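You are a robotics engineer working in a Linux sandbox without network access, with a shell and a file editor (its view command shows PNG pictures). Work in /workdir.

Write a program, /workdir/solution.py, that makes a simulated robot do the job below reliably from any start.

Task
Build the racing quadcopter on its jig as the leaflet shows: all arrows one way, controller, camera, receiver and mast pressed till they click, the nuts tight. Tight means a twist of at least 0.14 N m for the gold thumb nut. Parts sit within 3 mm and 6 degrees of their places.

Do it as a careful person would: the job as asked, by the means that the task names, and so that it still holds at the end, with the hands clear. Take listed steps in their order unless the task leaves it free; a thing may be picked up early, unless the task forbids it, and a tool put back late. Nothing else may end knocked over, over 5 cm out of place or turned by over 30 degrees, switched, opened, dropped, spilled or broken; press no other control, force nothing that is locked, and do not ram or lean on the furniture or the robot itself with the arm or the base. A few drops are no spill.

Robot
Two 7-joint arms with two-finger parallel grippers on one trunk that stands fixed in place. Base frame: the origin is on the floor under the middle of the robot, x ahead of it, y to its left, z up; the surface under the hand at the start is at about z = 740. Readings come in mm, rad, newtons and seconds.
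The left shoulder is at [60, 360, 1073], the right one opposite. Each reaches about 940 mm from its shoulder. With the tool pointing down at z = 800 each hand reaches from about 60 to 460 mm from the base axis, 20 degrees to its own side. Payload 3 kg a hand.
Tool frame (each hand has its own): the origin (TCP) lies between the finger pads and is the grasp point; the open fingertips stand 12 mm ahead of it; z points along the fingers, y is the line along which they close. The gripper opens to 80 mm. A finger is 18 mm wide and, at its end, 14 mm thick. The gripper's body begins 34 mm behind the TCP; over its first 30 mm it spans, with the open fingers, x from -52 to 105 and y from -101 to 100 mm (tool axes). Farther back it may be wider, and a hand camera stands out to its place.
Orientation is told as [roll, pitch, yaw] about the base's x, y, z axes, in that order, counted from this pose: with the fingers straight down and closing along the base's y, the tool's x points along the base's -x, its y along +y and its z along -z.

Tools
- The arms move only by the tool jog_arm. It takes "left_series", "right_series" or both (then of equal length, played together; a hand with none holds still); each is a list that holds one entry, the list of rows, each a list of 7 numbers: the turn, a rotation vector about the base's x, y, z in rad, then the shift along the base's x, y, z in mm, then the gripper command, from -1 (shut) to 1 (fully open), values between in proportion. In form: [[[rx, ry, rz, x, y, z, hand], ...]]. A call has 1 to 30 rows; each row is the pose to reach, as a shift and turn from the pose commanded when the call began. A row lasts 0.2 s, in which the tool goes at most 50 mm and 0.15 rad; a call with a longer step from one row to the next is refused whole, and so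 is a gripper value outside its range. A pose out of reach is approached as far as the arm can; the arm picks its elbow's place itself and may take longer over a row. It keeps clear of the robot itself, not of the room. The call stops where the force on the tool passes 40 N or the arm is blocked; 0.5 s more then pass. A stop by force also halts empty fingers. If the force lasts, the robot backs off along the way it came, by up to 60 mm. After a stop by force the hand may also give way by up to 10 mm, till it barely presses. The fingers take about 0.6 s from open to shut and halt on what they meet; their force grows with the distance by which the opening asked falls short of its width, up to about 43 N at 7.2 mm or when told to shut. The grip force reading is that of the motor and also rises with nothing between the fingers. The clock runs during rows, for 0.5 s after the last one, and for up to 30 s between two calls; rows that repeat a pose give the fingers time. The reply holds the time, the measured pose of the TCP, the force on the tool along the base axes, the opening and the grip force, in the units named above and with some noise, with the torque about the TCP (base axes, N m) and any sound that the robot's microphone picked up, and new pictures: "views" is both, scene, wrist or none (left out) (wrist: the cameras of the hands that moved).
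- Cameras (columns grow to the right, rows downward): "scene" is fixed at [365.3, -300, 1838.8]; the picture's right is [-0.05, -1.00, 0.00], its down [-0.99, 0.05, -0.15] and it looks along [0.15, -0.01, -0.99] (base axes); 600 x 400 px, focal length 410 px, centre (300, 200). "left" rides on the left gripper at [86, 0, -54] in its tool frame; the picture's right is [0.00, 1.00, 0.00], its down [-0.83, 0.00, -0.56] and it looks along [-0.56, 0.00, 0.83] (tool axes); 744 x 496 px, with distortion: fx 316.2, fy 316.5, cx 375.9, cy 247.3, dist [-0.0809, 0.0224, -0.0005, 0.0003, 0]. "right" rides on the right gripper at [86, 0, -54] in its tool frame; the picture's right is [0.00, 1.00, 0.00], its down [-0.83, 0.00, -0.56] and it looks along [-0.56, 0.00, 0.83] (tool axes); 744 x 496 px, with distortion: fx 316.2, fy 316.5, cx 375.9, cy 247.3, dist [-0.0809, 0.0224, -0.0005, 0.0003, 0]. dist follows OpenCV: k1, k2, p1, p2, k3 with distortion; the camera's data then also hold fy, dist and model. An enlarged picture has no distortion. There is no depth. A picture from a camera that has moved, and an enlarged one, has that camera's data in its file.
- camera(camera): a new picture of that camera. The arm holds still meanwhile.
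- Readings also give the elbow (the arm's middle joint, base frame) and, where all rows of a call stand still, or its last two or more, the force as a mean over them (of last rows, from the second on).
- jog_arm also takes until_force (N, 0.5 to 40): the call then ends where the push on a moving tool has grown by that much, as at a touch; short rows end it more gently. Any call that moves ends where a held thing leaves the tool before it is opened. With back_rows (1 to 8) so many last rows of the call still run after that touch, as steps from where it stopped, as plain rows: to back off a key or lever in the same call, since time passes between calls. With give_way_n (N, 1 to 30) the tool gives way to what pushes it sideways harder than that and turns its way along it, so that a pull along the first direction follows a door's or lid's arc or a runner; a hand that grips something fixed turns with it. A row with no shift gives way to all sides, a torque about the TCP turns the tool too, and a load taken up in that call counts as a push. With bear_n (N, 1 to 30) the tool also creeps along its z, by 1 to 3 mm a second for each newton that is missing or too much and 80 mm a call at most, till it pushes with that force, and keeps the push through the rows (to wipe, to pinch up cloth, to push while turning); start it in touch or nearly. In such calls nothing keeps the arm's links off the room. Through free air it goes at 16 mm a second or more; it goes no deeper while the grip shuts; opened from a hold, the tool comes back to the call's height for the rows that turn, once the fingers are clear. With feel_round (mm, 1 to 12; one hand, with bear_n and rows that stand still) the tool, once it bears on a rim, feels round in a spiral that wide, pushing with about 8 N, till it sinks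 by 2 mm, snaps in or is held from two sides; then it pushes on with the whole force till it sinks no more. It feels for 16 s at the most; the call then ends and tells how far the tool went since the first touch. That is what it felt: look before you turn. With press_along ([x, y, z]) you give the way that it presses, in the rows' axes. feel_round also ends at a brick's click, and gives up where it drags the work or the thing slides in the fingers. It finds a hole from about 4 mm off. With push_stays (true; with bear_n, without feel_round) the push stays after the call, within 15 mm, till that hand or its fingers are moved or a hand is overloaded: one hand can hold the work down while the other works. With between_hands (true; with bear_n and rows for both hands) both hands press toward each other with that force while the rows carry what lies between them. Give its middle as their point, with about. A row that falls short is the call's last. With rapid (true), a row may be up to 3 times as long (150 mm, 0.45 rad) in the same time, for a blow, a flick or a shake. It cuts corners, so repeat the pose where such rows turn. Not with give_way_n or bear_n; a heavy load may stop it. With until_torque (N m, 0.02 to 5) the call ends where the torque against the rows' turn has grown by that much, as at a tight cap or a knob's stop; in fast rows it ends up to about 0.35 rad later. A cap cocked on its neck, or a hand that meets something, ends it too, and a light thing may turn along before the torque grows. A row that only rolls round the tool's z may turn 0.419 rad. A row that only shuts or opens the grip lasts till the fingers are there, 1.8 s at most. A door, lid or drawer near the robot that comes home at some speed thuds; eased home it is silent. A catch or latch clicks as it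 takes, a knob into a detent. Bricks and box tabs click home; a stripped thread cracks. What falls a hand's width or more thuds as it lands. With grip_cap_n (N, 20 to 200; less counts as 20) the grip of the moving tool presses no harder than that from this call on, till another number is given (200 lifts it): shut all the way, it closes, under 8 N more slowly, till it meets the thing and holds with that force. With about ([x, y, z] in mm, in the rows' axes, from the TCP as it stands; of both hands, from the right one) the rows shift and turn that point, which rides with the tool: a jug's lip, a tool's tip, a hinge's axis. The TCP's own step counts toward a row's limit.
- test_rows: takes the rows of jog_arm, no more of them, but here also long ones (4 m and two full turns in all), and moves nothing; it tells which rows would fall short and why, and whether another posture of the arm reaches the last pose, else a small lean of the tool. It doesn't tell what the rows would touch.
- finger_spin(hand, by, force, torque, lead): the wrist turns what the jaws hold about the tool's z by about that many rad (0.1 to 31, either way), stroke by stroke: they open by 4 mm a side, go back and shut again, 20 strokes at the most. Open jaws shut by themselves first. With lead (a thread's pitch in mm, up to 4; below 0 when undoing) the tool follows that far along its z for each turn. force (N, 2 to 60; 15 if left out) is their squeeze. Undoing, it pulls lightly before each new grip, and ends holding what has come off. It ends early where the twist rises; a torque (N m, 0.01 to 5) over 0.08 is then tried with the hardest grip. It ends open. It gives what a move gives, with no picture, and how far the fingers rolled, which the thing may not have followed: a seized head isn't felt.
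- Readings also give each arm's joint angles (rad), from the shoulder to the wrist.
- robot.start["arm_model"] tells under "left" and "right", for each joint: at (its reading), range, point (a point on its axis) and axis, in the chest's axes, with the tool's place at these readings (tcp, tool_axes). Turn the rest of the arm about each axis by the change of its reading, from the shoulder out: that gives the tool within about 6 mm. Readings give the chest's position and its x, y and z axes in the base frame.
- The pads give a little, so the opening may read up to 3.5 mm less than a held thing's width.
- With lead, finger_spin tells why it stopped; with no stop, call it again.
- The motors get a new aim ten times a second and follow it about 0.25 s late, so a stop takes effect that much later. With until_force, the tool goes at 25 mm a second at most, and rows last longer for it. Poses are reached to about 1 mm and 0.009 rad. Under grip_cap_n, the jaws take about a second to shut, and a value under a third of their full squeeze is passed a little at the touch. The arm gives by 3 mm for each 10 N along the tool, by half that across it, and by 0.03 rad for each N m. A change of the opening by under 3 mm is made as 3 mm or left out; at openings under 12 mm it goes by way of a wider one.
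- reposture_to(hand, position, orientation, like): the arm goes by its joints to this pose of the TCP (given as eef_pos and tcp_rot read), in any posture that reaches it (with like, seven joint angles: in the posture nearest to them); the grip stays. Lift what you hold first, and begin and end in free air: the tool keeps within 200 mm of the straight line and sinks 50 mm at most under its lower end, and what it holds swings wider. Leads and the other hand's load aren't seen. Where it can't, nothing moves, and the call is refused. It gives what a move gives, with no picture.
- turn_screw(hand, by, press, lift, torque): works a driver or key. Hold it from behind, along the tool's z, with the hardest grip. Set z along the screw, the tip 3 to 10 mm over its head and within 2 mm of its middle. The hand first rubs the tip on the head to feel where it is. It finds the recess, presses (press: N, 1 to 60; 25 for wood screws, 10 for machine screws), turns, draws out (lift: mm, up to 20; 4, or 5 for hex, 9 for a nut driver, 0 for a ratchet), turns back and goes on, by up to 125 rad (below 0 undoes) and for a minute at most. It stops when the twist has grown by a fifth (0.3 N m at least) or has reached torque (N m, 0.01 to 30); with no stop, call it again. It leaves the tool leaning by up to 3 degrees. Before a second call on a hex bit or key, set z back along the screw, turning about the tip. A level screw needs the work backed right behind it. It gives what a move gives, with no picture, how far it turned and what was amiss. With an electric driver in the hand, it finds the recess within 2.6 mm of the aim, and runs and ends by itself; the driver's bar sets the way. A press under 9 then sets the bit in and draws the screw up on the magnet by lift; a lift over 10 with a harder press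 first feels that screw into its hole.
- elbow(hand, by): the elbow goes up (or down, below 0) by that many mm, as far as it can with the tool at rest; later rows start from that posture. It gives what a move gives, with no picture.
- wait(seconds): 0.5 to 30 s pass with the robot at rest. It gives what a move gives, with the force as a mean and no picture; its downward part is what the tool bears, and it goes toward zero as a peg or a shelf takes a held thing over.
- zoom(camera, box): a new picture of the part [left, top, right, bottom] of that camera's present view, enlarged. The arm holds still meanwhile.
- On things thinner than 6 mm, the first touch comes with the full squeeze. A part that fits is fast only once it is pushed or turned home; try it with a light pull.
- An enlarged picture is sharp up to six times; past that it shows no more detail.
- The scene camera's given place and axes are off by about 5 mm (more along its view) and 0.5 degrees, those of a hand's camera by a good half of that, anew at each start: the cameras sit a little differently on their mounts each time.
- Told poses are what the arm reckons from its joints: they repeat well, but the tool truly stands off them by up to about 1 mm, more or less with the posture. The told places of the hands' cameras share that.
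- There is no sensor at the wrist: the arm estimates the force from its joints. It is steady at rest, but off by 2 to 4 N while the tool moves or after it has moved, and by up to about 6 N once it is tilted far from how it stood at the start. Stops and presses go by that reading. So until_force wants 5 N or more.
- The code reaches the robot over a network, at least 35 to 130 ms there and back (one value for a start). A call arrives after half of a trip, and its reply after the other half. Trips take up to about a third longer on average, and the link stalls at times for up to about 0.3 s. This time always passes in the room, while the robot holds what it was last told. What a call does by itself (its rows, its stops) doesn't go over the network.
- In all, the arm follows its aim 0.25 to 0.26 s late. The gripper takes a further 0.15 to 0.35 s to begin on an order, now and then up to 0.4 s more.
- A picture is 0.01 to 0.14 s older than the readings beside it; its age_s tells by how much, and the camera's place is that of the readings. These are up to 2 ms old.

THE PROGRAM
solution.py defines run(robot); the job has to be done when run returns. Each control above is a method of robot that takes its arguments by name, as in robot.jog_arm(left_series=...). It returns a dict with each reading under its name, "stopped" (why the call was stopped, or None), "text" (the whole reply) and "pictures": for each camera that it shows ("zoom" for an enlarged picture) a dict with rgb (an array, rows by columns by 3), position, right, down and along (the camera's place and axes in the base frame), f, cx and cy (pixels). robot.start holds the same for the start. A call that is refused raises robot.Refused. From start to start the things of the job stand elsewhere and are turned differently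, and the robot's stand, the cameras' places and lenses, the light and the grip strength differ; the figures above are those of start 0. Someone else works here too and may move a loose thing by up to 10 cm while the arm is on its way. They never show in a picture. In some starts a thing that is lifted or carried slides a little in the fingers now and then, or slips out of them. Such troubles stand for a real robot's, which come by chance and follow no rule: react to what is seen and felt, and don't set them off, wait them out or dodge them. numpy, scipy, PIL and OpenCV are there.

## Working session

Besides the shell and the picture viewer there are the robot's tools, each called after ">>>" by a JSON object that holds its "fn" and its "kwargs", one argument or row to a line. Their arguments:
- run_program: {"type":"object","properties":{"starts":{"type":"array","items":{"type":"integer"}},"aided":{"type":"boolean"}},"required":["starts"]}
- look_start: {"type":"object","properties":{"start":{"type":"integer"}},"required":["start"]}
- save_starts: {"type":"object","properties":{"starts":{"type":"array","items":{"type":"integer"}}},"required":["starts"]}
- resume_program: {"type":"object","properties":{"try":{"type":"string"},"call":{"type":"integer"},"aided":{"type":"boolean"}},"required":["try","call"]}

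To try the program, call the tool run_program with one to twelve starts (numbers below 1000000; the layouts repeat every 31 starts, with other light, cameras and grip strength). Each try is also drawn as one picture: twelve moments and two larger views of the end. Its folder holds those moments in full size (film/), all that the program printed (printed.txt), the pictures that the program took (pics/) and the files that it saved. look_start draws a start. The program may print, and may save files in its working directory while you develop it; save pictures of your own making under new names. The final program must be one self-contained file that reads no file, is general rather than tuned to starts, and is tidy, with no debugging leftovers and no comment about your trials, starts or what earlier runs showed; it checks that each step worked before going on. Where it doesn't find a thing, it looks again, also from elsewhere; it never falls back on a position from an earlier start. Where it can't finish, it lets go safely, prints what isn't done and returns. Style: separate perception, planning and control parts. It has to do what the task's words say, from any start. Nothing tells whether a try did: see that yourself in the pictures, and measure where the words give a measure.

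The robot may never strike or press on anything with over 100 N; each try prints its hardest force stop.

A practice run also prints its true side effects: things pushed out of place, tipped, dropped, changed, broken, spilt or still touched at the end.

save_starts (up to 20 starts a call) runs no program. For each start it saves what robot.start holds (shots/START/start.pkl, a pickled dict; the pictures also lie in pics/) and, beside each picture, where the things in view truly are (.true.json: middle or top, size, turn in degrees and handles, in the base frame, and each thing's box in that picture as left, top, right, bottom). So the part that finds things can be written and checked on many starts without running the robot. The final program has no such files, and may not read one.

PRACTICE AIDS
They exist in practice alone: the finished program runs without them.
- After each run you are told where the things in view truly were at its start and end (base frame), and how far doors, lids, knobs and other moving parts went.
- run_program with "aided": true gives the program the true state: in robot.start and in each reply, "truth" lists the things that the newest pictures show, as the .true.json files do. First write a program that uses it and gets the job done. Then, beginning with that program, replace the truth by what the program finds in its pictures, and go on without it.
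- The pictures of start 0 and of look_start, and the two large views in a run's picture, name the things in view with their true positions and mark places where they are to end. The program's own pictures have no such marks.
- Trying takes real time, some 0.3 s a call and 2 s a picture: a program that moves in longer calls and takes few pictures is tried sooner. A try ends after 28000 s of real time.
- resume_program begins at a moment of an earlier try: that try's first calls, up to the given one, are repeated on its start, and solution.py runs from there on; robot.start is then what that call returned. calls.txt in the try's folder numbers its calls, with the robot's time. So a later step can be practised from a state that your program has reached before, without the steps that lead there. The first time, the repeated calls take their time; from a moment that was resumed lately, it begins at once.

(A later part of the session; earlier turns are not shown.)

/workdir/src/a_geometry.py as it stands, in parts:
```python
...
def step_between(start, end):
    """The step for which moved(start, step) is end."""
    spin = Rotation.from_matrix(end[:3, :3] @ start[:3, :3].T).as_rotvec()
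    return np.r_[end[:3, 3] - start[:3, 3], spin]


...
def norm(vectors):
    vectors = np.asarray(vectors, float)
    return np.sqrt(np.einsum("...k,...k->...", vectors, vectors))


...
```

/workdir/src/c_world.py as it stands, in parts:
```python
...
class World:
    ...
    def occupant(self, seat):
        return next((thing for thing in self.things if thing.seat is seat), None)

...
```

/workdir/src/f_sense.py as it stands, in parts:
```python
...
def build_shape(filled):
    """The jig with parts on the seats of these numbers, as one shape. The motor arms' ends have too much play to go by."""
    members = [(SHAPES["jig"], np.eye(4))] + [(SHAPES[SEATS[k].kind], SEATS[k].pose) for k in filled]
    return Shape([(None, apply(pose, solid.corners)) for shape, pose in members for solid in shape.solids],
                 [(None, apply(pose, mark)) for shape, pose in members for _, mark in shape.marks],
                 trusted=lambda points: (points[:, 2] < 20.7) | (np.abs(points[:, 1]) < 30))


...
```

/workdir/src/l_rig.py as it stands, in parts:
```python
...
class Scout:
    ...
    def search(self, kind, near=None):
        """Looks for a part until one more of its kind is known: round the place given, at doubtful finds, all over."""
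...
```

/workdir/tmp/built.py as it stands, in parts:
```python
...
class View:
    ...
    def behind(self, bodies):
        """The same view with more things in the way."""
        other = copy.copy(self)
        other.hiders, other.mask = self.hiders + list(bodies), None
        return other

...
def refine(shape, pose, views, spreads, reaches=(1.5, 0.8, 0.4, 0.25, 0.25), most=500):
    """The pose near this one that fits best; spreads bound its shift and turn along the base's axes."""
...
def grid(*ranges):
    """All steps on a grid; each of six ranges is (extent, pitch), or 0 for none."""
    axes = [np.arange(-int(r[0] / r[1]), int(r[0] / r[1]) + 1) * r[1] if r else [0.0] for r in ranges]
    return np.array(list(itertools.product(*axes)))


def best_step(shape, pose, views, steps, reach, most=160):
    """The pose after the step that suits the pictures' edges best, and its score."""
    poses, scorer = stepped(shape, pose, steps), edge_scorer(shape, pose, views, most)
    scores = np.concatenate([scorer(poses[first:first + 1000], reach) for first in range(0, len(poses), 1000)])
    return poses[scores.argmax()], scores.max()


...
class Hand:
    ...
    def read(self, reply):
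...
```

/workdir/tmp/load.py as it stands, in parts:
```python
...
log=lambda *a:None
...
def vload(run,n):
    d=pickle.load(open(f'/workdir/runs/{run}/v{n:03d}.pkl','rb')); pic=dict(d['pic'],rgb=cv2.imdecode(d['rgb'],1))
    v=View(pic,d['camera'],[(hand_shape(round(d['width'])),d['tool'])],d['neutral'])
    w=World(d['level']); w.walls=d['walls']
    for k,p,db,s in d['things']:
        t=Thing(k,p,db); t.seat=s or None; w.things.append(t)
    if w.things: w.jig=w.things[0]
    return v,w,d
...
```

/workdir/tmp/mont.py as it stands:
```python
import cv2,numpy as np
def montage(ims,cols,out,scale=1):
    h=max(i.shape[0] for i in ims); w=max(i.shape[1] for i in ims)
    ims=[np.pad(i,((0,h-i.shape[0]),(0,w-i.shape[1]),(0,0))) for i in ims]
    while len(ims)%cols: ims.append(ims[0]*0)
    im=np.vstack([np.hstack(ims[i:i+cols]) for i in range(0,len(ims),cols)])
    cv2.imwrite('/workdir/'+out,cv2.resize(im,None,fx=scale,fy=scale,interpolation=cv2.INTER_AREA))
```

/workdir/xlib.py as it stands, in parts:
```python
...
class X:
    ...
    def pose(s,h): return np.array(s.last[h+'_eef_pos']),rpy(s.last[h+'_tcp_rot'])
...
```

View /workdir/tmp/o.png

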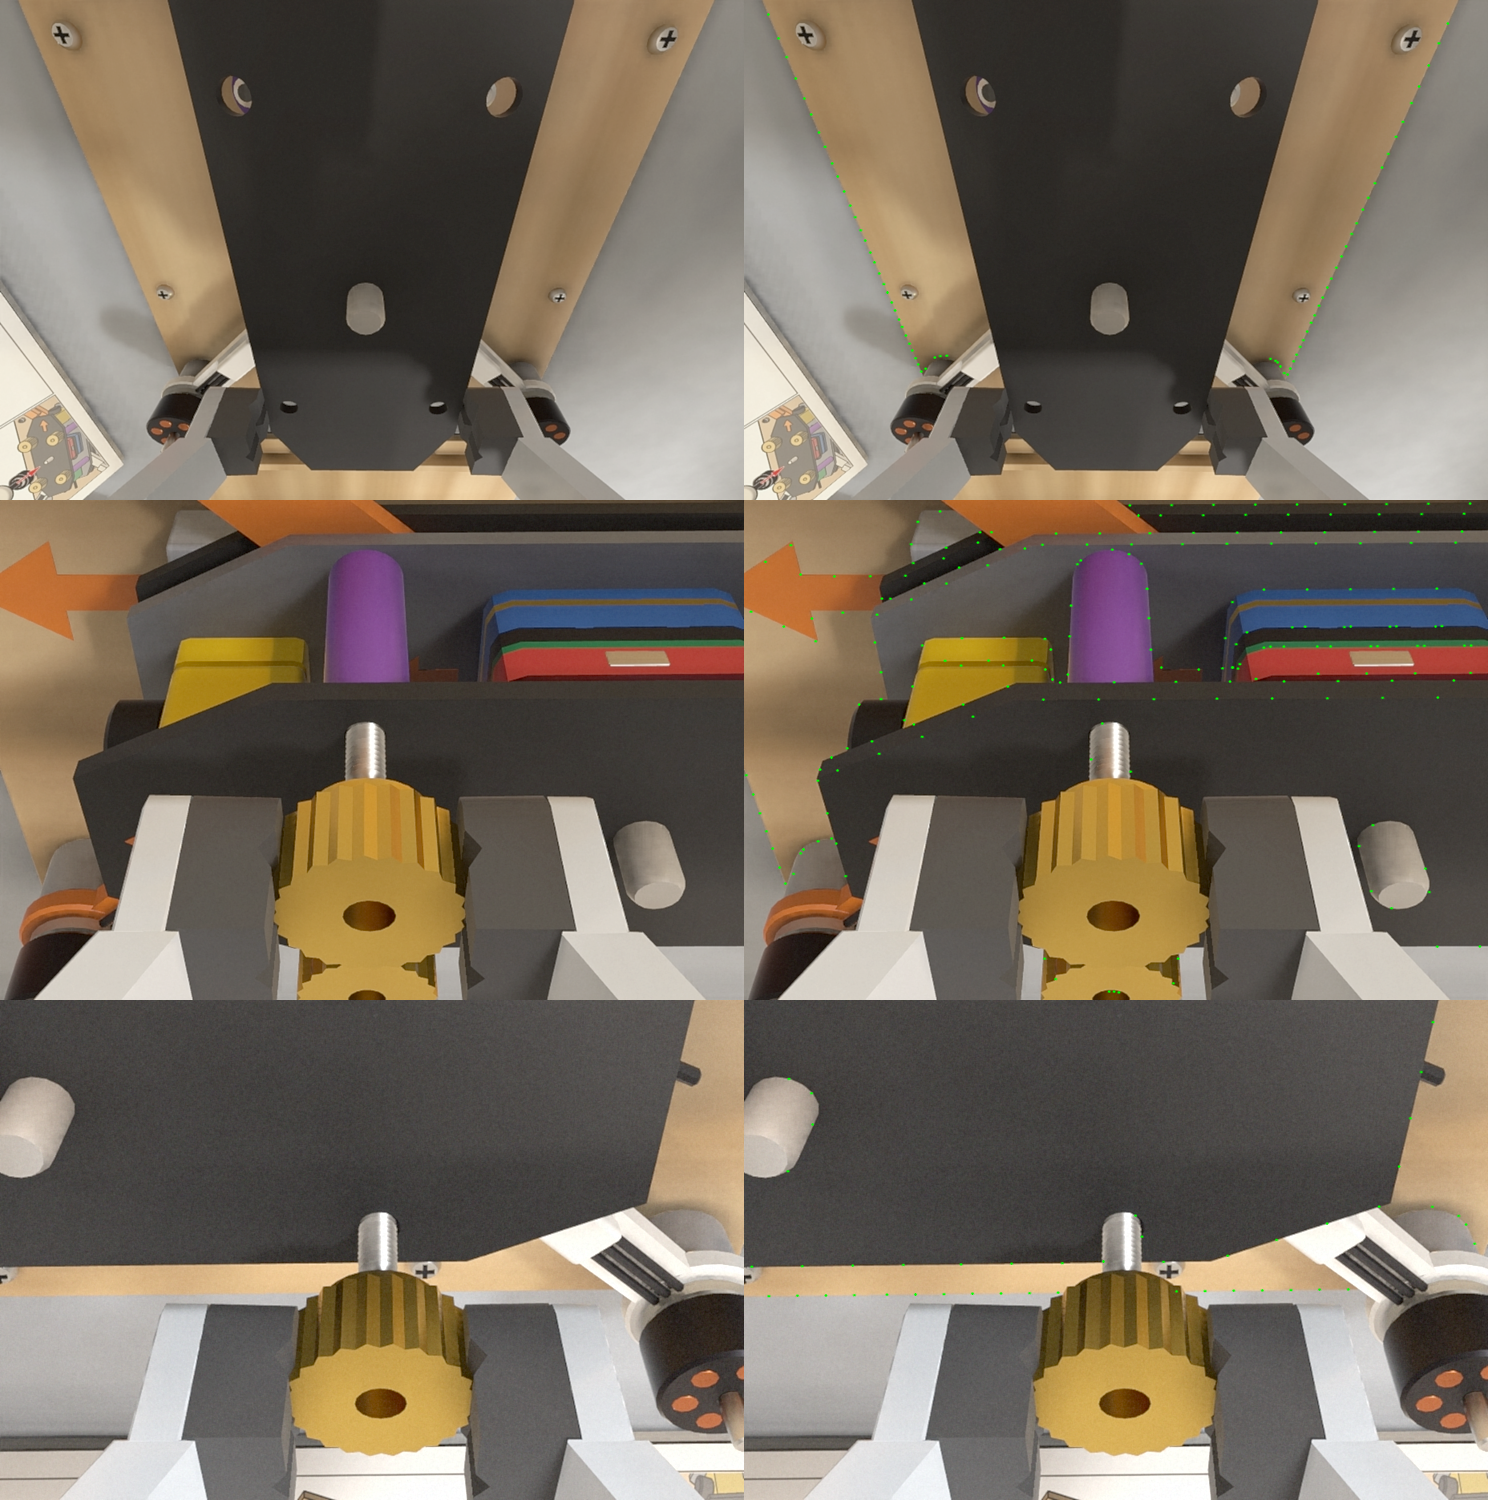

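```bash
cd /workdir && cat src/d_vision.py
```

```text
# =====================================================================================
# Perception, part 1: pictures, and fitting a shape's edges to them
# =====================================================================================

Fit = namedtuple("Fit", "pose score spread")


class View:
    """A picture with the pose of its camera (x right, y down, z ahead)."""

    def __init__(self, picture, camera, hiders=(), neutral=None):
        self.rgb = np.ascontiguousarray(picture["rgb"])
        self.focal = float(picture["f"]), float(picture.get("fy", picture["f"]))
        self.centre = float(picture["cx"]), float(picture["cy"])
        self.lens = [float(term) for term in picture.get("dist", np.zeros(5))]
        self.size = np.array(self.rgb.shape[1::-1])
        self.camera = camera
        self.hiders = list(hiders)
        self.neutral = neutral
        self.mask, self.cache = None, {}

    @property
    def eye(self):
        return self.camera[:3, 3]

    def pixels(self, local):
        """Where points given in the camera's frame show."""
        depth = np.maximum(local[..., 2], 1e-3)
        x, y = local[..., 0] / depth, local[..., 1] / depth
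        k1, k2, p1, p2, _ = self.lens
        if k1:
            r2 = np.minimum(x * x + y * y, 4)
            gain = 1 + r2 * (k1 + k2 * r2) + 2 * (p1 * y + p2 * x)
            x, y = x * gain + p2 * r2, y * gain + p1 * r2
        return np.stack([x * self.focal[0] + self.centre[0], y * self.focal[1] + self.centre[1]], -1)

    def project(self, points):
        return self.pixels((points - self.eye) @ self.camera[:3, :3])

    def cells(self, points):
        """The row and column at which each point shows, and whether it does; they are 0 where not."""
        pixels = self.project(points)
        columns = np.minimum(np.maximum(pixels[..., 0] + 0.5, 0), self.size[0] - 1).astype(np.intp)
        rows = np.minimum(np.maximum(pixels[..., 1] + 0.5, 0), self.size[1] - 1).astype(np.intp)
        return rows, columns, self.unhidden()[rows, columns]

    def sees(self, points):
        return self.cells(points)[2]

    def covered(self, bodies):
        """The pixels that these (shape, pose) pairs cover, as ones."""
        mask = np.zeros(self.size[::-1], np.uint8)
        for shape, pose in bodies:
            for solid in shape.solids:
                local = apply(inverse(self.camera) @ pose, solid.rims)
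                pixels = np.clip(self.pixels(local[local[:, 2] > 5]), -3000, 3000)
                if len(pixels) > 2:
                    cv2.fillConvexPoly(mask, cv2.convexHull(np.round(pixels).astype(np.int32)), 1)
        return mask

    def unhidden(self):
        """The pixels, short of the border, that nothing known to be in the way covers."""
        if self.mask is None:
            self.mask = cv2.dilate(self.covered(self.hiders), np.ones((5, 5), np.uint8), borderValue=1) == 0
        return self.mask

    def behind(self, bodies):
        """The same view with more things in the way."""
        other = copy.copy(self)
        other.hiders, other.mask = self.hiders + list(bodies), None
        return other

    def within(self, frame):
        """The same view, for poses that are given in that frame."""
        self.unhidden()
        other = copy.copy(self)
        other.camera = inverse(frame) @ self.camera
        return other

    def on_level(self, pixels, z):
        """Where the rays through these pixels meet the height z."""
        matrix = np.array([[self.focal[0], 0, self.centre[0]], [0, self.focal[1], self.centre[1]], [0, 0, 1]])
        rays = cv2.undistortPoints(np.array(pixels, float).reshape(-1, 1, 2), matrix, np.array(self.lens))[:, 0]
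        rays = at_height(rays, 1) @ self.camera[:3, :3].T
        return self.eye + rays * ((z - self.eye[2]) / np.minimum(rays[:, 2], -1e-3))[:, None]

    def scale(self, point):
        """Pixels to a millimetre at that point."""
        return self.focal[0] / max(apply(inverse(self.camera), point)[2], 20)

    def tones(self, blur):
        """The picture, smoothed, on a scale that gives edges in dark places their due."""
        if blur not in self.cache:
            smooth = cv2.GaussianBlur(self.rgb.astype(np.float32), (0, 0), blur)
            self.cache[blur] = np.sqrt((smooth + 4) / (self.rgb.mean() + 4)).astype(np.float32)
        return self.cache[blur]

    def edge_maps(self, reach):
        """For eight directions, how clear an edge lies within so many pixels, from 0 to 255."""
        key = ("edges", reach)
        if key not in self.cache:
            tones = self.tones(1.0)
            across, down = (cv2.Sobel(tones, cv2.CV_32F, *way, scale=1 / 8) for way in ((1, 0), (0, 1)))
            xx, xy, yy = ((a * b).sum(2) for a, b in ((across, across), (across, down), (down, down)))
            strength = np.sqrt(xx + yy)
            ridge = np.maximum(strength - cv2.GaussianBlur(strength, (0, 0), 3.0) * 0.8, 0)
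            clear = ridge / (ridge + 0.008)
            direction = np.arctan2(2 * xy, xx - yy)
            disc = cv2.getStructuringElement(cv2.MORPH_ELLIPSE, (2 * reach + 1,) * 2)
            maps = []
            for k in range(8):
                agree = np.clip(np.cos(direction - k * np.pi / 4) * 2.5 - 1.2, 0, 1)
                spread = cv2.dilate((clear * agree).astype(np.float32), disc)
                maps.append((255 * cv2.GaussianBlur(spread, (0, 0), 0.5 + 0.4 * reach)).astype(np.uint8))
            self.cache[key] = np.array(maps)
        return self.cache[key]

    def edge_offsets(self, pixels, normals, reach):
        """The likeliest edge across each pixel: its offset, strength, and whether it gets brighter."""
        span = int(np.ceil(1.5 * reach)) + 3
        steps = np.arange(-span, span + 1, dtype=np.float32)
        line = pixels[:, None] + steps[None, :, None] * normals[:, None]
        side = normals[:, None, ::-1] * [1, -1]
        profile = sum(cv2.remap(self.tones(0.8), (line + k * side).astype(np.float32), None, cv2.INTER_LINEAR,
                                borderMode=cv2.BORDER_REPLICATE) for k in (-1.2, 0, 1.2)) / 3
        change = (profile[:, 2:] - profile[:, :-2]) / 2
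        slope = norm(change)
        before, here, after = slope[:, :-2], slope[:, 1:-1], slope[:, 2:]
        peak = (here >= before) & (here > after)
        offset = steps[2:-2] + np.where(peak, (before - after) / np.minimum(2 * (before - 2 * here + after), -1e-9), 0)
        merit = peak * here / (here + 0.03) * np.exp(-0.5 * (offset / reach) ** 2)
        rows, best = np.arange(len(pixels)), merit.argmax(1)
        return offset[rows, best], (here * peak)[rows, best], np.sign(change[rows, best + 1].sum(1))


def outline(shape, pose, view, most):
    """The shape's edge points that show in the view: their indices, pixels and normals in the picture."""
    seen = shape.edges_seen(apply(inverse(pose), view.eye), most)
    seen = seen[view.sees(apply(pose, shape.points[seen]))]
    pixels = view.project(apply(pose, shape.points[seen]))
    along = unit(view.project(apply(pose, shape.points[seen] + 0.1 * shape.tangents[seen])) - pixels)
    return seen, pixels, along[:, ::-1] * [1, -1]


def align(sights, spreads, reaches, most=500):
    """Finds the numbers that bring shapes' edges onto the edges in pictures.

    A sight is (shape, view, place), where place(numbers) is the shape's pose in the camera's frame.
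    The numbers start at zero, and are expected to stay within their spreads. Each reach (mm) is one
    round of matching. Returns the numbers, the share of edge points that matched, and the covariance.
    """
    count = len(spreads)
    spreads = np.r_[spreads, 0.3]
    numbers = np.zeros(count + 1)
    for reach in reaches:
        matches = []
        for shape, view, place in sights:
            pose = view.camera @ place(numbers[:count])
            seen, pixels, normals = outline(shape, pose, view, most)
            if len(seen):
                window = float(np.clip(reach * view.scale(apply(pose, shape.middle)), 1.2, 25))
                offset, strength, polarity = view.edge_offsets(pixels, normals, window)
                matches.append((view, place, shape.points[seen], normals, (pixels * normals).sum(1) + offset,
                                strength, polarity, np.full(len(seen), window)))
        if not matches:
            return numbers[:count], 0.0, np.diag(spreads[:count] ** 2)

        def misses(trial):
            return np.concatenate([(view.pixels(apply(place(trial[:count]), points)) * normals).sum(1)
                                   - found + trial[count] * polarity
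                                   for view, place, points, normals, found, _, polarity, _ in matches])

        strength, window = (np.concatenate([match[k] for match in matches]) for k in (5, 7))
        trust = strength ** 2 / (strength ** 2 + 0.015 ** 2)
        miss = misses(numbers)
        slopes = np.stack([(misses(numbers + 1e-3 * step) - miss) * 1e3 for step in np.diag(spreads)], 1)
        change = np.zeros(count + 1)
        for tolerance in (1.0, 0.6, 0.4, 0.4):
            left = miss + slopes @ change
            weights = trust / (1 + (left / (tolerance * window)) ** 2) ** 2 / (0.8 + 0.2 * window) ** 2
            normal = slopes.T @ (slopes * weights[:, None]) + np.eye(count + 1)
            change = -np.linalg.solve(normal, slopes.T @ (weights * miss) + numbers / spreads)
        numbers = numbers + change * spreads
    matched = float(np.mean(trust / (1 + ((miss + slopes @ change) / window) ** 4)))
    covariance = np.linalg.inv(normal) * np.outer(spreads, spreads)
    return numbers[:count], matched, covariance[:count, :count]


def refine(shape, pose, views, spreads, reaches=(1.5, 0.8, 0.4, 0.25, 0.25), most=500):
    """The pose near this one that fits best; spreads bound its shift and turn along the base's axes."""
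    pivot = shift(*shape.middle)

    def changed(step):
        return moved(pose @ pivot, step) @ inverse(pivot)

    sights = [(shape, view, lambda step, back=inverse(view.camera): back @ changed(step)) for view in views]
    step, score, covariance = align(sights, np.array(spreads, float), reaches, most)
    return Fit(changed(step), score, np.sqrt(np.diag(covariance)))


def edge_scorer(shape, pose, views, most):
    """A function that tells how well the edges agree with the pictures, for each of many poses near this one."""
    middle, outlines = apply(pose, shape.middle), []
    for view in views:
        seen, _, normals = outline(shape, pose, view, most)
        outlines.append((view, shape.points[seen], np.round(np.arctan2(*normals.T[::-1]) * 8 / np.pi).astype(int) % 8))

    def scores(poses, reach):
        total = np.zeros(len(poses))
        for view, points, direction in outlines:
            maps = view.edge_maps(int(np.clip(round(reach * view.scale(middle)), 1, 9)))
            rows, columns, _ = view.cells(placed(poses, points))
            total += maps[direction, rows, columns].sum(1)
        return total / 255 / max(sum(len(points) for _, points, _ in outlines), 25)

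    return scores


def stepped(shape, pose, steps):
    """The poses after many steps, each a shift and a turn about the shape's middle."""
    middle = apply(pose, shape.middle)
    poses = np.tile(np.eye(4), (len(steps), 1, 1))
    spins = Rotation.from_rotvec(steps[:, 3:]).as_matrix()
    poses[:, :3, :3] = spins @ pose[:3, :3]
    poses[:, :3, 3] = spins @ (pose[:3, 3] - middle) + middle + steps[:, :3]
    return poses


def grid(*ranges):
    """All steps on a grid; each of six ranges is (extent, pitch), or 0 for none."""
    axes = [np.arange(-int(r[0] / r[1]), int(r[0] / r[1]) + 1) * r[1] if r else [0.0] for r in ranges]
    return np.array(list(itertools.product(*axes)))


def best_step(shape, pose, views, steps, reach, most=160):
    """The pose after the step that suits the pictures' edges best, and its score."""
    poses, scorer = stepped(shape, pose, steps), edge_scorer(shape, pose, views, most)
    scores = np.concatenate([scorer(poses[first:first + 1000], reach) for first in range(0, len(poses), 1000)])
    return poses[scores.argmax()], scores.max()
```

```bash
cd /workdir && export OMP_NUM_THREADS=1 && cat > tmp/hs.py <<'E'
import glob,re,numpy as np
for f in sorted(glob.glob('runs/03[0-3]_*/log.txt')+glob.glob('runs/02[89]_*/log.txt')):
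    L=open(f).read().split('\n')
    for i,l in enumerate(L):
        m=re.search(r'held (\D+) ([\d.]+) \[(.*?)\] ([\d.]+) \[(.*?)\]',l)
        if m:
            a,b=float(m[2]),float(m[4]); A=np.array(m[3].split(),float); B=np.array(m[5].split(),float)
            if 0.015<b-a<0.075 and np.abs(A-B)[:3].max()>.6:
                nx=next((x for x in L[i+1:i+12] if 'down' in x),'')
                print(f[5:17],l[:6],m[1],a,A[:3],b,B[:3],'|',L[i+1][7:15],nx[7:45])
E
python3 tmp/hs.py | cut -c1-190 | head -60; grep -h "  build " runs/033_*/log.txt | python3 -c "
import sys,re,numpy as np
a=np.array([[float(x) for x in re.search(r'\[(.*?)\]',l)[1].split()] for l in sys.stdin]); print(len(a),a.mean(0).round(2),a.std(0).round(2),np.percentile(np.abs(a[:,:3]),[50,90,99,100],axis=0).round(2))"
```

```text
028_start104  300.0 orange arm 0.68 [ 0.29 -0.01  0.3 ] 0.74 [  1.15 -13.87   1.23] |  40 set down orange arm [ 480.71 -531.03  
028_start128  277.4 nut 0.54 [-0.1   0.03  0.03] 0.6 [10.48 -0.27 -6.87] | set down set down nut [ 479.73 -219.5   739.68]
028_start128  295.8 nut 0.52 [-0.41 -0.08  0.2 ] 0.56 [-1.12 -0.13  0.68] | set down set down nut [ 479.73 -224.5   739.68]
028_start131  119.0 white arm 0.52 [-0.78  0.04  0.09] 0.58 [-0.34  3.43  0.86] |  20 set down white arm [399.6  -49.18 739.
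029_start154  619.5 camera 0.69 [ 0.23  0.17 -0.38] 0.74 [ 3.78 -0.41 -2.32] |  79 set down camera [ 464.94 -228.89  738.
029_start154  854.6 standoff 0.94 [-0.28 -0.04 -0.74] 0.97 [ 0.52 -0.03 -1.45] |  102   down [-0.17  0.23  0.36  0.25  0.07 
029_start155  685.6 nut 0.8 [ 0.43 -0.03  0.64] 0.84 [-0.76  0.01  1.37] |  87   down [ 0.52 -0.16 10.33 -0.11  0.03 
029_start155  692.0 nut 0.8 [ 0.21 -0.06  0.23] 0.84 [-1.36 -0.1   1.16] |   build    down [ 0.52 -0.16 10.33 -0.11  0.03 
029_start155  698.6 nut 0.81 [-0.33 -0.01  0.21] 0.84 [-1.61 -0.01  1.  ] |   build    down [ 0.    0.    5.23  0.01 -0.59 
029_start155  890.6 nut 0.8 [ 0.37 -0.01 -0.19] 0.82 [ 1.16  0.03 -0.69] |   build    down [-0.79 -0.12  5.76 -0.1   0.06 
029_start155 1282.5 nut 0.8 [ 1.16 -0.    0.61] 0.85 [-0.42 -0.11  1.53] |  100   down [-1.35  0.03  5.93  0.14  0.24 
029_start156  490.5 receiver 0.63 [0.07 0.37 0.22] 0.65 [-1.13  0.29 -0.83] |  67 set down receiver [ 725.85 -341.89  73
029_start156  880.8 nut 0.76 [0.82 0.1  0.53] 0.81 [-0.65  0.1   1.37] |  114   down [ 0.    0.33  9.99 -0.27  0.21 
029_start156  887.9 nut 0.79 [-0.21 -0.08  0.14] 0.84 [-1.58 -0.09  0.92] |   build    down [ 0.    0.33  9.99 -0.27  0.21 
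029_start156  895.0 nut 0.81 [-0.45 -0.02  0.3 ] 0.86 [-1.53 -0.02  0.97] |   build    down [ 0.    0.    5.62 -0.45  0.38 
029_start156 1290.6 nut 0.81 [-0.02  0.11  0.64] 0.83 [-0.67  0.15  1.02] |  122   down [ 0.23  0.21  9.93  0.05 -0.02 
029_start157  156.7 nut 0.77 [ 0.95  0.02 -0.42] 0.83 [ 1.28 -0.19 -1.72] |  23 set down nut [484.84 -99.93 739.55] 46
029_start157  162.6 nut 0.75 [ 0.13  0.01 -0.29] 0.77 [ 0.59  0.01 -0.98] | set down set down nut [484.84 -99.93 739.55] 46
029_start157 1099.9 nut 0.8 [0.47 0.03 0.38] 0.85 [-0.87  0.04  1.2 ] |  121   down [ 0.68 -0.07 10.33  0.23 -0.17 
029_start157 1294.1 nut 0.8 [ 0.55 -0.03  0.31] 0.84 [-0.56 -0.12  0.99] |  125   down [ 0.23 -0.05 10.27 -0.19 -0.02 
029_start157 1299.7 nut 0.8 [-0.07 -0.02  0.09] 0.83 [-1.17 -0.06  0.78] |   build    down [ 0.23 -0.05 10.27 -0.19 -0.02 
029_start157 1306.2 nut 0.83 [-0.22 -0.01  0.14] 0.85 [-0.88 -0.07  0.58] |   build    down [ 0.    0.    5.44  0.2  -0.97 
029_start157 1493.5 nut 0.79 [0.58 0.02 0.44] 0.82 [-0.37  0.05  1.02] |  129   down [ 0.11  0.25  7.92 -0.11 -0.06 
029_start157 1554.4 nut 0.77 [1.16 0.05 1.22] 0.83 [-0.11  0.03  2.09] | set down set down nut [ 479.84 -344.93  739.55]
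029_start157 1570.9 nut 0.8 [ 0.67 -0.01  0.3 ] 0.83 [-0.1  -0.05  0.74] |  136   down [ 0.34  0.33 10.51 -0.34 -0.27 
029_start158  197.1 bottom plate 0.38 [-0.07 -0.01  0.02] 0.44 [ 0.42 -0.09  7.02] | dropped  
029_start158  424.4 white arm 0.76 [ 0.05 -0.22  0.1 ] 0.8 [-0.28 -0.26  0.79] |  66 set down white arm [ 527.08 -422.07  7
029_start158 1503.3 nut 0.79 [0.28 0.05 0.42] 0.86 [-1.14  0.05  1.24] |  137   down [-0.74  0.26  5.59  0.12 -0.15 
029_start159  129.5 nut 0.84 [0.79 0.01 0.91] 0.9 [-0.4   0.01  1.69] |  19 set down nut [ 514.64 -324.29  738.66]
029_start159  743.2 standoff 0.91 [ 0.19  0.11 -0.45] 0.93 [ 0.95  0.1  -1.07] |  90 set down standoff [474.64  -4.29 738.6
029_start159  840.1 nut 0.8 [ 1.51 -0.06  0.49] 0.84 [ 0.56 -0.13  1.09] |  101   down [ 0.64  0.14  9.63 -0.22  0.29 
029_start159  847.5 nut 0.83 [-0.21 -0.01  0.2 ] 0.87 [-1.15 -0.05  0.82] |   build    down [ 0.64  0.14  9.63 -0.22  0.29 
029_start159 1244.9 nut 0.74 [0.92 0.01 0.41] 0.8 [-0.89  0.11  1.52] |  109   down [ 0.94  0.05 10.53  0.1  -0.18 
029_start159 1251.0 nut 0.79 [-0.03 -0.01  0.08] 0.84 [-1.69  0.06  1.08] |   build    down [ 0.94  0.05 10.53  0.1  -0.18 
029_start159 1258.2 nut 0.79 [-0.33  0.02  0.17] 0.86 [-1.85  0.03  1.15] |   build    down [ 0.    0.    5.76 -0.3   0.18 
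029_start159 1467.7 nut 0.8 [0.54 0.03 0.56] 0.83 [-0.34  0.02  1.08] |  116   down [-0.16  0.15  9.7  -0.02  0.   
029_start160  812.2 nut 0.82 [0.45 0.14 0.33] 0.85 [-1.12  0.15  1.25] |  105   down [ 1.    0.01 10.15  0.03  0.11 
029_start160  816.4 nut 0.8 [-0.17 -0.03  0.17] 0.86 [-1.57 -0.05  1.04] |   build    down [ 1.    0.01 10.15  0.03  0.11 
029_start160  822.8 nut 0.82 [-0.39  0.05  0.25] 0.87 [-1.36  0.06  0.91] |   build    down [ 0.    0.    5.29  0.02  0.13 
029_start160 1004.8 nut 0.81 [0.19 0.13 0.38] 0.84 [-1.3   0.07  1.25] |  109   down [-0.21 -0.44 10.46  0.33  0.14 
029_start160 1008.0 nut 0.84 [-0.03 -0.05  0.07] 0.86 [-0.98 -0.08  0.63] |   build    down [-0.21 -0.44 10.46  0.33  0.14 
029_start160 1199.7 nut 0.78 [1.13 0.16 0.48] 0.84 [-0.94  0.08  1.75] |  113   down [ 1.1   0.22 10.65 -0.18 -0.27 
029_start160 1204.8 nut 0.78 [-0.15 -0.06  0.16] 0.85 [-1.76 -0.1   1.16] |   build    down [ 1.1   0.22 10.65 -0.18 -0.27 
029_start160 1394.9 nut 0.85 [0.17 0.19 1.28] 0.9 [-0.84  0.17  1.95] |  117 set down nut [484.79  34.39 739.79] -1
029_start161  108.5 nut 0.81 [-0.    0.09  0.18] 0.83 [-0.74  0.17  0.64] |  19 set down nut [ 579.29 -340.21  739.93]
029_start161  918.9 nut 0.79 [0.67 0.05 0.24] 0.82 [-0.49  0.02  0.94] |  111   down [ 0.27 -0.65 10.11  0.25 -0.02 
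029_start161  924.9 nut 0.82 [-0.27 -0.05  0.22] 0.85 [-1.18 -0.13  0.84] |   build    down [ 0.27 -0.65 10.11  0.25 -0.02 
029_start161  931.6 nut 0.83 [-0.22 -0.02  0.14] 0.85 [-1.1  -0.08  0.76] |   build    down [ 0.    0.    5.8  -0.07 -0.62 
029_start161 1138.2 nut 0.78 [0.88 0.1  0.61] 0.81 [-0.37  0.02  1.4 ] |  118   down [ 0.89 -0.51  9.64  0.09 -0.07 
029_start161 1338.0 nut 0.8 [0.4  0.1  0.29] 0.82 [-0.65  0.12  0.91] |  122   down [ 0.93 -0.14 10.05  0.37  0.2  
029_start161 1343.8 nut 0.83 [-0.31 -0.    0.24] 0.85 [-1.45  0.    1.  ] |   build    down [ 0.93 -0.14 10.05  0.37  0.2  
029_start161 1350.5 nut 0.82 [-0.14 -0.06  0.17] 0.86 [-0.87 -0.13  0.8 ] |   build    down [-0.61 -0.    5.55 -0.37  0.03 
029_start162   92.5 white arm 0.55 [-0.56  0.03 -0.1 ] 0.61 [-0.67  3.54  0.93] |  17 set down white arm [400.37 -49.75 740.
029_start162  537.3 camera 0.9 [ 0.74 -0.15 -0.56] 0.92 [ 2.41  0.   -1.39] |  70 set down camera [ 647.96 -312.41  740.
029_start162  743.1 nut 0.81 [ 0.5  -0.01  0.24] 0.83 [-0.26 -0.1   0.71] |  96   down [0.15 0.19 9.44 0.14 0.03 0.  ]
029_start162  747.2 nut 0.82 [-0.17 -0.03  0.2 ] 0.85 [-1.08 -0.09  0.82] |   build    down [0.15 0.19 9.44 0.14 0.03 0.  ]
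029_start163  136.5 nut 0.86 [0.2  0.06 1.22] 0.88 [-0.64  0.09  1.82] |  22 set down nut [ 480.19 -255.07  739.63]
029_start163  664.6 camera 0.89 [-0.33  0.   -0.3 ] 0.91 [ 0.32 -0.04 -0.79] |  78   down [ 0.22 -0.66  1.64  0.2   0.32 
029_start163  699.2 standoff 0.93 [ 0.1  -0.05 -0.32] 0.95 [ 0.79 -0.22 -0.96] |  81   down [-0.1   0.13  0.11  0.25 -0.28 
029_start163  901.2 nut 0.83 [ 0.02 -0.03  0.08] 0.85 [-0.59 -0.04  0.55] |   build    down [ 0.05 -0.74 10.25  0.07  0.38 
389 [ 0.54  0.43  0.17 -0.    0.02  0.01] [0.69 0.58 0.34 0.05 0.04 0.17] [[0.69 0.5  0.24]
 [1.37 1.2  0.61]
 [1.95 1.76 1.08]
 [2.32 2.39 1.61]]Traceback (most recent call last):
  File "/workdir/tmp/hs.py", line 10, in <module>
    print(f[5:17],l[:6],m[1],a,A[:3],b,B[:3],'|',L[i+1][7:15],nx[7:45])
    ~~~~~^^^^^^^^^^^^^^^^^^^^^^^^^^^^^^^^^^^^^^^^^^^^^^^^^^^^^^^^^^^^^^
BrokenPipeError: [Errno 32] Broken pipe
```

```bash
cd /workdir && export OMP_NUM_THREADS=1 && python3 tmp/hs.py | grep -E "^03" | grep -v "set down" | cut -c1-190 | head -50; for r in 029 030 032 033; do echo $r $(cat runs/${r}_*/log.txt | grep -c "SEATED nut") $(cat runs/${r}_*/log.txt | grep "no entry" | awk '{print $4}' | sort | uniq -c | tr '\n' ' '); done; grep -n '"nut"' src/b_models.py | head -3
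```

```text
030_start154  992.7 nut 0.79 [-0.29  0.05 -0.48] 0.83 [ 1.46  0.15 -1.45] |  125   down [ 0.24 -0.22  4.66 -0.    0.02 
030_start154  999.2 nut 0.83 [ 0.07 -0.05  0.01] 0.86 [ 1.43  0.02 -0.76] |   build    down [ 0.24 -0.22  4.66 -0.    0.02 
030_start154 1180.8 nut 0.77 [-0.51  0.07 -0.5 ] 0.81 [ 1.02  0.06 -1.34] |  128   down [ 0.06  0.18  4.7  -0.14 -0.32 
030_start154 1185.5 nut 0.74 [-0.01 -0.02  0.07] 0.77 [ 1.33 -0.01 -0.67] |   build    down [ 0.06  0.18  4.7  -0.14 -0.32 
030_start154 1375.1 nut 0.77 [-0.21  0.06 -0.38] 0.8 [ 1.54  0.08 -1.4 ] |  131   down [ 0.45 -0.27  4.64 -0.01 -0.23 
030_start154 1379.7 nut 0.81 [ 0.19 -0.04 -0.05] 0.84 [ 1.05 -0.03 -0.52] |   build    down [ 0.45 -0.27  4.64 -0.01 -0.23 
030_start154 1562.4 nut 0.76 [ 0.23  0.05 -0.4 ] 0.79 [ 1.62  0.05 -1.2 ] |  134   down [ 0.42 -0.31  5.12  0.05  0.   
030_start154 1568.3 nut 0.75 [ 0.18 -0.03 -0.07] 0.78 [ 1.31 -0.06 -0.72] |   build    down [ 0.42 -0.31  5.12  0.05  0.   
030_start164  804.5 receiver 0.74 [ 0.31  0.14 -0.12] 0.76 [ 1.26  0.07 -0.93] |   build    down [ 0.43 -0.1   1.13  0.13 -0.35 
030_start164 1057.8 nut 0.81 [ 0.1  -0.02 -0.01] 0.84 [ 1.53 -0.   -0.96] |   build    down [ 0.15  0.31  4.61  0.17  0.17 
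030_start164 1243.6 nut 0.82 [ 0.01  0.08 -0.4 ] 0.86 [ 1.56 -0.01 -1.35] |  143   down [ 0.22 -0.2   4.38 -0.18 -0.19 
030_start164 1248.1 nut 0.79 [ 0.08 -0.04 -0.  ] 0.83 [ 1.83 -0.05 -1.14] |   build    down [ 0.22 -0.2   4.38 -0.18 -0.19 
030_start164 1628.5 nut 0.79 [ 0.09 -0.02 -0.03] 0.86 [ 1.61  0.07 -1.  ] |   build    down [-0.4  -0.14  9.02 -0.17  0.08 
030_start167  797.0 nut 0.8 [ 0.72  0.03 -0.2 ] 0.82 [ 1.91 -0.02 -0.85] |  100   down [ 0.39 -0.19  4.59  0.07  0.2  
030_start167  983.1 nut 0.81 [-0.96  0.03 -0.38] 0.83 [ 0.93 -0.01 -1.42] |  103   down [ 0.11 -0.14  4.28 -0.01 -0.14 
030_start167  987.5 nut 0.78 [ 0.23 -0.04 -0.1 ] 0.82 [ 2.15 -0.07 -1.15] |   build    down [ 0.11 -0.14  4.28 -0.01 -0.14 
030_start167 1168.5 nut 0.79 [ 0.94  0.03 -0.31] 0.82 [ 2.38  0.02 -1.11] |  106   down [ 0.54 -0.35  4.71 -0.24  0.   
030_start167 1173.2 nut 0.82 [ 0.21 -0.02 -0.06] 0.85 [ 1.02 -0.03 -0.51] |   build    down [ 0.54 -0.35  4.71 -0.24  0.   
030_start167 1356.4 nut 0.82 [-0.28  0.03 -0.26] 0.86 [ 1.58  0.05 -1.25] |  109   down [ 0.49  0.32  4.26  0.15 -0.26 
030_start167 1362.0 nut 0.79 [ 0.05 -0.01  0.03] 0.83 [ 1.91 -0.05 -0.96] |   build    down [ 0.49  0.32  4.26  0.15 -0.26 
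030_start168  838.2 nut 0.81 [-0.28  0.03 -0.41] 0.83 [ 0.93  0.02 -1.08] |  106   down [-0.01  0.13  4.52 -0.18 -0.24 
030_start168 1023.3 nut 0.82 [-0.33  0.07 -0.29] 0.85 [ 1.64  0.06 -1.35] |  109   down [ 0.66  0.1   4.39  0.14 -0.04 
030_start168 1028.2 nut 0.77 [ 0.1  -0.03  0.01] 0.8 [ 1.98 -0.11 -1.03] |   build    down [ 0.66  0.1   4.39  0.14 -0.04 
030_start168 1215.2 nut 0.76 [-1.92  0.09 -0.75] 0.78 [ 0.44  0.02 -2.07] |  112   down [ 0.7  -0.25  4.36  0.19  0.   
030_start168 1220.9 nut 0.81 [-0.02 -0.03  0.08] 0.83 [ 2.09 -0.07 -1.07] |   build    down [ 0.7  -0.25  4.36  0.19  0.   
030_start168 1403.0 nut 0.8 [ 0.21  0.07 -0.48] 0.83 [ 1.63  0.07 -1.24] |  115   down [-1.05  0.11  5.59 -0.    0.02 
030_start169  971.4 nut 0.83 [ 0.22 -0.04 -0.08] 0.86 [ 1.3  -0.09 -0.69] |   build    down [ 0.51 -0.04  3.89 -0.16 -0.2  
030_start169 1153.3 nut 0.83 [-0.38 -0.   -0.29] 0.85 [ 0.7  -0.01 -0.94] |  114   down [0.2  0.05 4.76 0.11 0.04 0.  ]
030_start169 1157.8 nut 0.79 [ 0.1  -0.02 -0.01] 0.81 [ 1.27 -0.02 -0.72] |   build    down [0.2  0.05 4.76 0.11 0.04 0.  ]
030_start170 1037.1 nut 0.78 [-0.45 -0.05 -0.37] 0.82 [ 1.2  -0.18 -1.39] |  122   down [ 0.41 -0.09  4.51 -0.23 -0.23 
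030_start170 1253.1 nut 0.8 [-0.21 -0.05 -0.44] 0.83 [ 1.48 -0.07 -1.49] |  128   down [ 0.16  0.16  4.67 -0.17  0.44 
030_start170 1259.7 nut 0.79 [ 0.03 -0.   -0.01] 0.83 [ 1.72 -0.09 -1.08] |   build    down [ 0.16  0.16  4.67 -0.17  0.44 
030_start170 1478.4 nut 0.8 [ 0.04 -0.09 -0.31] 0.84 [ 1.72 -0.13 -1.33] |  134   down [-0.21  0.31  4.7   0.29  0.1  
030_start170 1484.7 nut 0.81 [ 0.16  0.03 -0.06] 0.83 [ 1.07  0.03 -0.61] |   build    down [-0.21  0.31  4.7   0.29  0.1  
030_start170 1692.8 nut 0.78 [-0.01 -0.06 -0.24] 0.81 [ 1.45 -0.08 -1.11] |  137   down [-0.03  0.12  4.87  0.18 -0.21 
030_start170 1700.5 nut 0.78 [ 0.11 -0.01 -0.02] 0.84 [ 1.69 -0.04 -1.02] |   build    down [-0.03  0.12  4.87  0.18 -0.21 
030_start171 1239.4 nut 0.79 [ 0.09 -0.03 -0.01] 0.81 [ 1.13  0.05 -0.66] |   build    down [-0.04 -0.06  4.92  0.07  0.05 
030_start171 1617.9 nut 0.84 [ 0.05  0.04 -0.45] 0.86 [ 1.4   0.06 -1.26] |  133   down [-0.11  0.16  4.69  0.2  -0.04 
030_start171 1622.4 nut 0.81 [ 0.05 -0.03  0.  ] 0.85 [ 1.76 -0.03 -1.02] |   build    down [-0.11  0.16  4.69  0.2  -0.04 
030_start172  906.0 nut 0.8 [-0.36  0.06 -0.43] 0.82 [ 1.07  0.08 -1.3 ] |  104   down [-0.18 -0.36  4.66 -0.02 -0.03 
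030_start172 1094.4 nut 0.78 [-0.31  0.05 -0.34] 0.8 [ 1.42  0.11 -1.36] |  107   down [ 0.27  0.11  4.19 -0.25 -0.08 
030_start172 1100.1 nut 0.78 [ 0.1  -0.05 -0.02] 0.8 [ 1.65 -0.1  -0.94] |   build    down [ 0.27  0.11  4.19 -0.25 -0.08 
030_start172 1283.0 nut 0.8 [ 0.09  0.06 -0.45] 0.83 [ 1.71  0.15 -1.38] |  110   down [ 0.03  0.41  4.72 -0.03 -0.2  
030_start172 1289.1 nut 0.82 [ 0.23 -0.01 -0.09] 0.84 [ 1.27  0.06 -0.7 ] |   build    down [ 0.03  0.41  4.72 -0.03 -0.2  
030_start172 1473.3 nut 0.81 [-0.57  0.04 -0.47] 0.83 [ 1.18  0.05 -1.52] |  113   down [ 0.39  0.04  4.56 -0.04  0.09 
030_start173  685.9 standoff 0.88 [-0.35  0.06 -0.62] 0.95 [ 0.65  0.12 -1.6 ] |  84   down [ 0.42  0.    0.23  0.22 -0.11 
030_start173  802.1 nut 0.79 [-0.02  0.09 -0.4 ] 0.81 [ 2.02  0.13 -1.59] |  99   down [ 0.03 -0.2   4.41 -0.05  0.1  
030_start173  808.0 nut 0.81 [ 0.09 -0.03 -0.03] 0.83 [ 1.45 -0.02 -0.8 ] |   build    down [ 0.03 -0.2   4.41 -0.05  0.1  
030_start173 1000.2 nut 0.78 [-1.2   0.05 -0.8 ] 0.83 [ 1.69  0.08 -2.45] |  102   down [0.76 0.13 3.96 0.28 0.05 0.05]
030_start173 1004.5 nut 0.78 [ 0.3  -0.03 -0.15] 0.82 [ 2.81 -0.01 -1.58] |   build    down [0.76 0.13 3.96 0.28 0.05 0.05]
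029 37 1 bottom 47 nut
030 44 1 nut
032 6 4 nut
033 48 3 nut 1 top
86:    "nut": Shape([("yellow", cylinder(0, 0, 10.3, 3, 12)), (None, cylinder(0, 0, 7.3, 0, 3))],
99:ROUND = ("standoff", "nut", "mast")
106:    "camera": SIDES + [(0, 0, 1), (-1, 0, 0)], "standoff": [(0, 1, 0)], "nut": [(0, 0, 1), (0, 1, 0)],
```

```bash
cd /workdir && export OMP_NUM_THREADS=1 && cat > tmp/bf.py <<'E'
exec(open('/workdir/tmp/load.py').read())
import re
for f in sorted(sum((glob.glob(f'runs/{g}/log.txt') for g in sys.argv[1:]),[])):
    L=open(f).read().split('\n'); run=f.split('/')[1]
    for i,l in enumerate(L):
        if '  build ' in l and 'held' in L[i-1] and 'view' in L[i-2]:
            n=int(L[i-2].split()[-1]); v,w,d=vload(run,n)
            for t in w.things:
                if t.seat: t.seat=min([s for s in SEATS if s.kind==t.kind],key=lambda s:norm((w.jig.pose@s.pose-t.pose)[:3,3]))
            kind,hold=d['load'][:2]; v=v.behind([(SHAPES[kind],d['tool']@hold)])
            shape = build_shape(tuple(k for k, seat in enumerate(SEATS) if w.occupant(seat)))
            rough = best_step(shape, w.jig.pose, [v], grid((2.5, 0.5), (2.5, 0.5), 0, 0, 0, 0), 0.25, 2500)[0]
            a,b=(refine(shape, s, [v], [1, 1, 0.25, 0.001, 0.001, 0.005], r, 2500) for s,r in ((w.jig.pose,(1.5,0.8, 0.5, 0.3, 0.25)),(rough,(0.8, 0.5, 0.3, 0.25))))
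            A,B=(step_between(w.jig.pose,x.pose)[:3] for x in (a,b))
            if norm((A-B)[:2])>.35: print(run,n,kind,round(a.score,3),A,round(b.score,3),B,b.spread[:2],'|',l[14:45],'|',L[i+1][7:40],flush=True)
E
(timeout 570 python3 tmp/bf.py '033_start1[78]*' '032*' > tmp/bfA.txt & timeout 570 python3 tmp/bf.py '033_start19*' > tmp/bfB.txt; wait); cat tmp/bfA.txt tmp/bfB.txt | cut -c1-200 | head -60
```

```text
032_start177 55 power board 0.586 [0.31 0.81 0.12] 0.606 [ 0.44  1.17 -0.31] [0.03 0.07] |  0.62 [ 0.46  1.26 -0.38 -0.    |   down [ 0.34  0.41  0.3   0.01 -
032_start177 128 receiver 0.677 [ 0.65  0.43 -0.3 ] 0.737 [ 1.25  0.53 -0.28] [0.11 0.06] |  0.66 [ 0.79  0.62 -0.01 -0.    |   down [-0.02  0.21  0.68 -0.47  
032_start178 65 receiver 0.693 [ 1.08 -0.17 -0.24] 0.762 [ 1.68 -0.17 -0.24] [0.1  0.06] |  0.79 [ 1.77 -0.13 -0.16  0.02  |   down [ 0.39  0.19  0.75 -0.09  
032_start179 52 power board 0.594 [-1.15 -0.32 -0.04] 0.669 [-1.25 -0.72 -0.36] [0.04 0.05] |  0.66 [-1.32 -0.71 -0.32  0.03  |   down [ 0.62  0.27  0.99  0.19 -
033_start178 65 receiver 0.708 [ 0.74 -0.04  0.04] 0.783 [1.29 0.05 0.1 ] [0.1  0.06] |  0.78 [ 1.29  0.05  0.1   0.02  |   down [-0.02  0.24  1.15  0.24  
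033_start178 81 standoff 0.722 [0.76 0.31 0.78] 0.662 [0.98 0.77 0.26] [0.03 0.07] |  0.66 [ 0.98  0.77  0.26 -0.03  |   down [ 0.2  -0.09  0.1  -0.18 -
033_start179 56 controller 0.655 [-0.4   0.29  0.92] 0.482 [-0.7   1.08 -0.08] [0.03 0.06] |  0.49 [-0.71  1.08 -0.11 -0.02  |   down [ 0.    0.14  1.53 -0.1  -
033_start190 77 receiver 0.635 [0.65 0.16 0.76] 0.71 [1.17 0.09 0.72] [0.12 0.07] |  0.71 [ 1.17  0.09  0.72 -0.    |   down [0.22 0.35 0.61 0.12 0.51 
033_start191 49 deck plate 0.838 [ 0.26 -0.2   0.07] 0.95 [0.26 1.59 0.05] [0.1  0.07] |  0.95 [0.26 1.59 0.05 0.04 0.   |   down [-0.02  0.2  -0.03 -0.1   
033_start191 70 receiver 0.683 [ 0.43  0.66 -0.76] 0.701 [ 0.69  0.96 -0.63] [0.12 0.07] |  0.7 [ 0.69  0.96 -0.63 -0.01   |   down [ 0.32 -0.11  1.79  0.36 -
033_start191 104 top plate 0.727 [-0.37  0.47  0.05] 0.763 [-0.39  1.41  0.07] [0.11 0.06] |  0.77 [-0.39  1.41  0.08  0.03  |   down [ 0.51 -0.29 -0.44  0.06  
033_start194 96 top plate 0.898 [0.18 0.33 0.22] 0.914 [ 0.18 -1.76  0.23] [0.12 0.34] |  0.91 [ 0.18 -1.76  0.23 -0.    |   down [ 0.57  0.11 11.46  0.04 -
033_start194 97 top plate 0.909 [0.   0.19 0.27] 0.903 [ 0.   -2.39  0.28] [0.12 0.4 ] |  0.9 [ 0.   -2.39  0.28 -0.01 - | felt top plate [ 0.09  2.94 -0.1 
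033_start195 79 deck plate 0.83 [0.54 0.11 0.42] 0.932 [0.55 1.47 0.41] [0.1  0.07] |  0.93 [ 0.55  1.47  0.41 -0.04  |   down [ 0.09 -0.34  0.11 -0.01 -
033_start195 104 camera 0.425 [ 0.58 -0.47  0.05] 0.643 [0.77 1.36 0.28] [0.08 0.09] |  0.64 [ 0.77  1.36  0.28 -0.01  |   down [ 0.22  0.02  1.83  0.46 -
033_start195 107 standoff 0.57 [1.17 0.87 0.01] 0.743 [1.32 1.63 0.09] [0.03 0.06] |  0.74 [ 1.32  1.64  0.08 -0.01  |   down [ 0.04 -0.63  0.19  0.14  
033_start195 111 standoff 0.749 [0.8  0.89 1.02] 0.724 [0.97 1.32 0.64] [0.03 0.07] |  0.72 [0.97 1.32 0.64 0.03 0.05 |   down [ 0.26  0.1   0.   -0.3  -
033_start195 123 top plate 0.74 [ 0.69 -0.1   0.58] 0.802 [0.7  0.97 0.48] [0.1  0.08] |  0.8 [ 0.7   0.97  0.48 -0.03   |   down [ 0.5  -0.01  0.06 -0.    
033_start196 61 receiver 0.596 [ 1.49 -0.39 -0.33] 0.762 [ 2.32 -0.28 -0.27] [0.1  0.07] |  0.76 [ 2.32 -0.28 -0.27  0.02  |   down [ 0.03 -0.05  0.82  0.14 -
033_start196 67 camera 0.469 [ 0.32  0.16 -0.07] 0.758 [ 1.56  0.23 -0.1 ] [0.07 0.08] |  0.76 [ 1.56  0.23 -0.1  -0.01  |   down [ 0.38  0.23  1.66 -0.07 -
033_start196 74 standoff 0.595 [1.39 0.55 0.11] 0.788 [1.98 0.62 0.11] [0.04 0.05] |  0.79 [ 1.98  0.62  0.11  0.01  |   down [-0.62 -0.15 -0.09  0.1   
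033_start196 81 standoff 0.661 [ 1.43  0.59 -0.75] 0.656 [ 1.94  0.5  -0.45] [0.05 0.04] |  0.66 [ 1.94  0.5  -0.45 -0.03  |   down [-0.2  -0.24  0.47 -0.13 -
033_start196 88 standoff 0.42 [ 0.95  0.49 -0.32] 0.732 [ 1.95  0.5  -0.54] [0.04 0.04] |  0.73 [ 1.95  0.5  -0.54  0.01  |   down [ 0.03 -0.19  0.76 -0.07  
033_start197 47 bottom plate 0.906 [1.27 0.12 1.06] 0.627 [0.94 0.3  0.47] [0.07 0.08] |  0.63 [ 0.95  0.3   0.47 -0.03  |   down [ 0.04  0.08  0.47  0.06 -
033_start197 93 camera 0.546 [0.39 0.73 0.26] 0.801 [1.56 0.68 0.29] [0.07 0.06] |  0.8 [ 1.56  0.68  0.29 -0.02 - |   down [ 0.05  0.1   2.07  0.07 -
033_start197 111 standoff 0.441 [-0.27  0.8   0.82] 0.72 [1.05 0.82 0.88] [0.04 0.04] |  0.72 [ 1.05  0.82  0.88 -0.03  |   down [ 0.22 -0.47 -0.23  0.16 -
033_start197 122 nut 0.872 [1.27 0.6  0.65] 0.848 [1.82 0.37 0.24] [0.12 0.05] |  0.85 [ 1.82  0.37  0.24 -0.02  |   down [ 0.29 -0.27  4.64 -0.27  
033_start197 125 nut 0.386 [ 0.44 -0.08  0.22] 0.759 [1.56 0.09 0.56] [0.08 0.04] |  0.76 [ 1.56  0.09  0.57 -0.05  |   down [ 0.27  0.05  4.44  0.31 -
033_start197 134 nut 0.486 [0.28 0.62 0.11] 0.835 [0.99 0.52 0.81] [0.07 0.03] |  0.84 [ 0.99  0.52  0.81  0.06  |   down [ 0.25 -0.24  3.6   0.02  
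```

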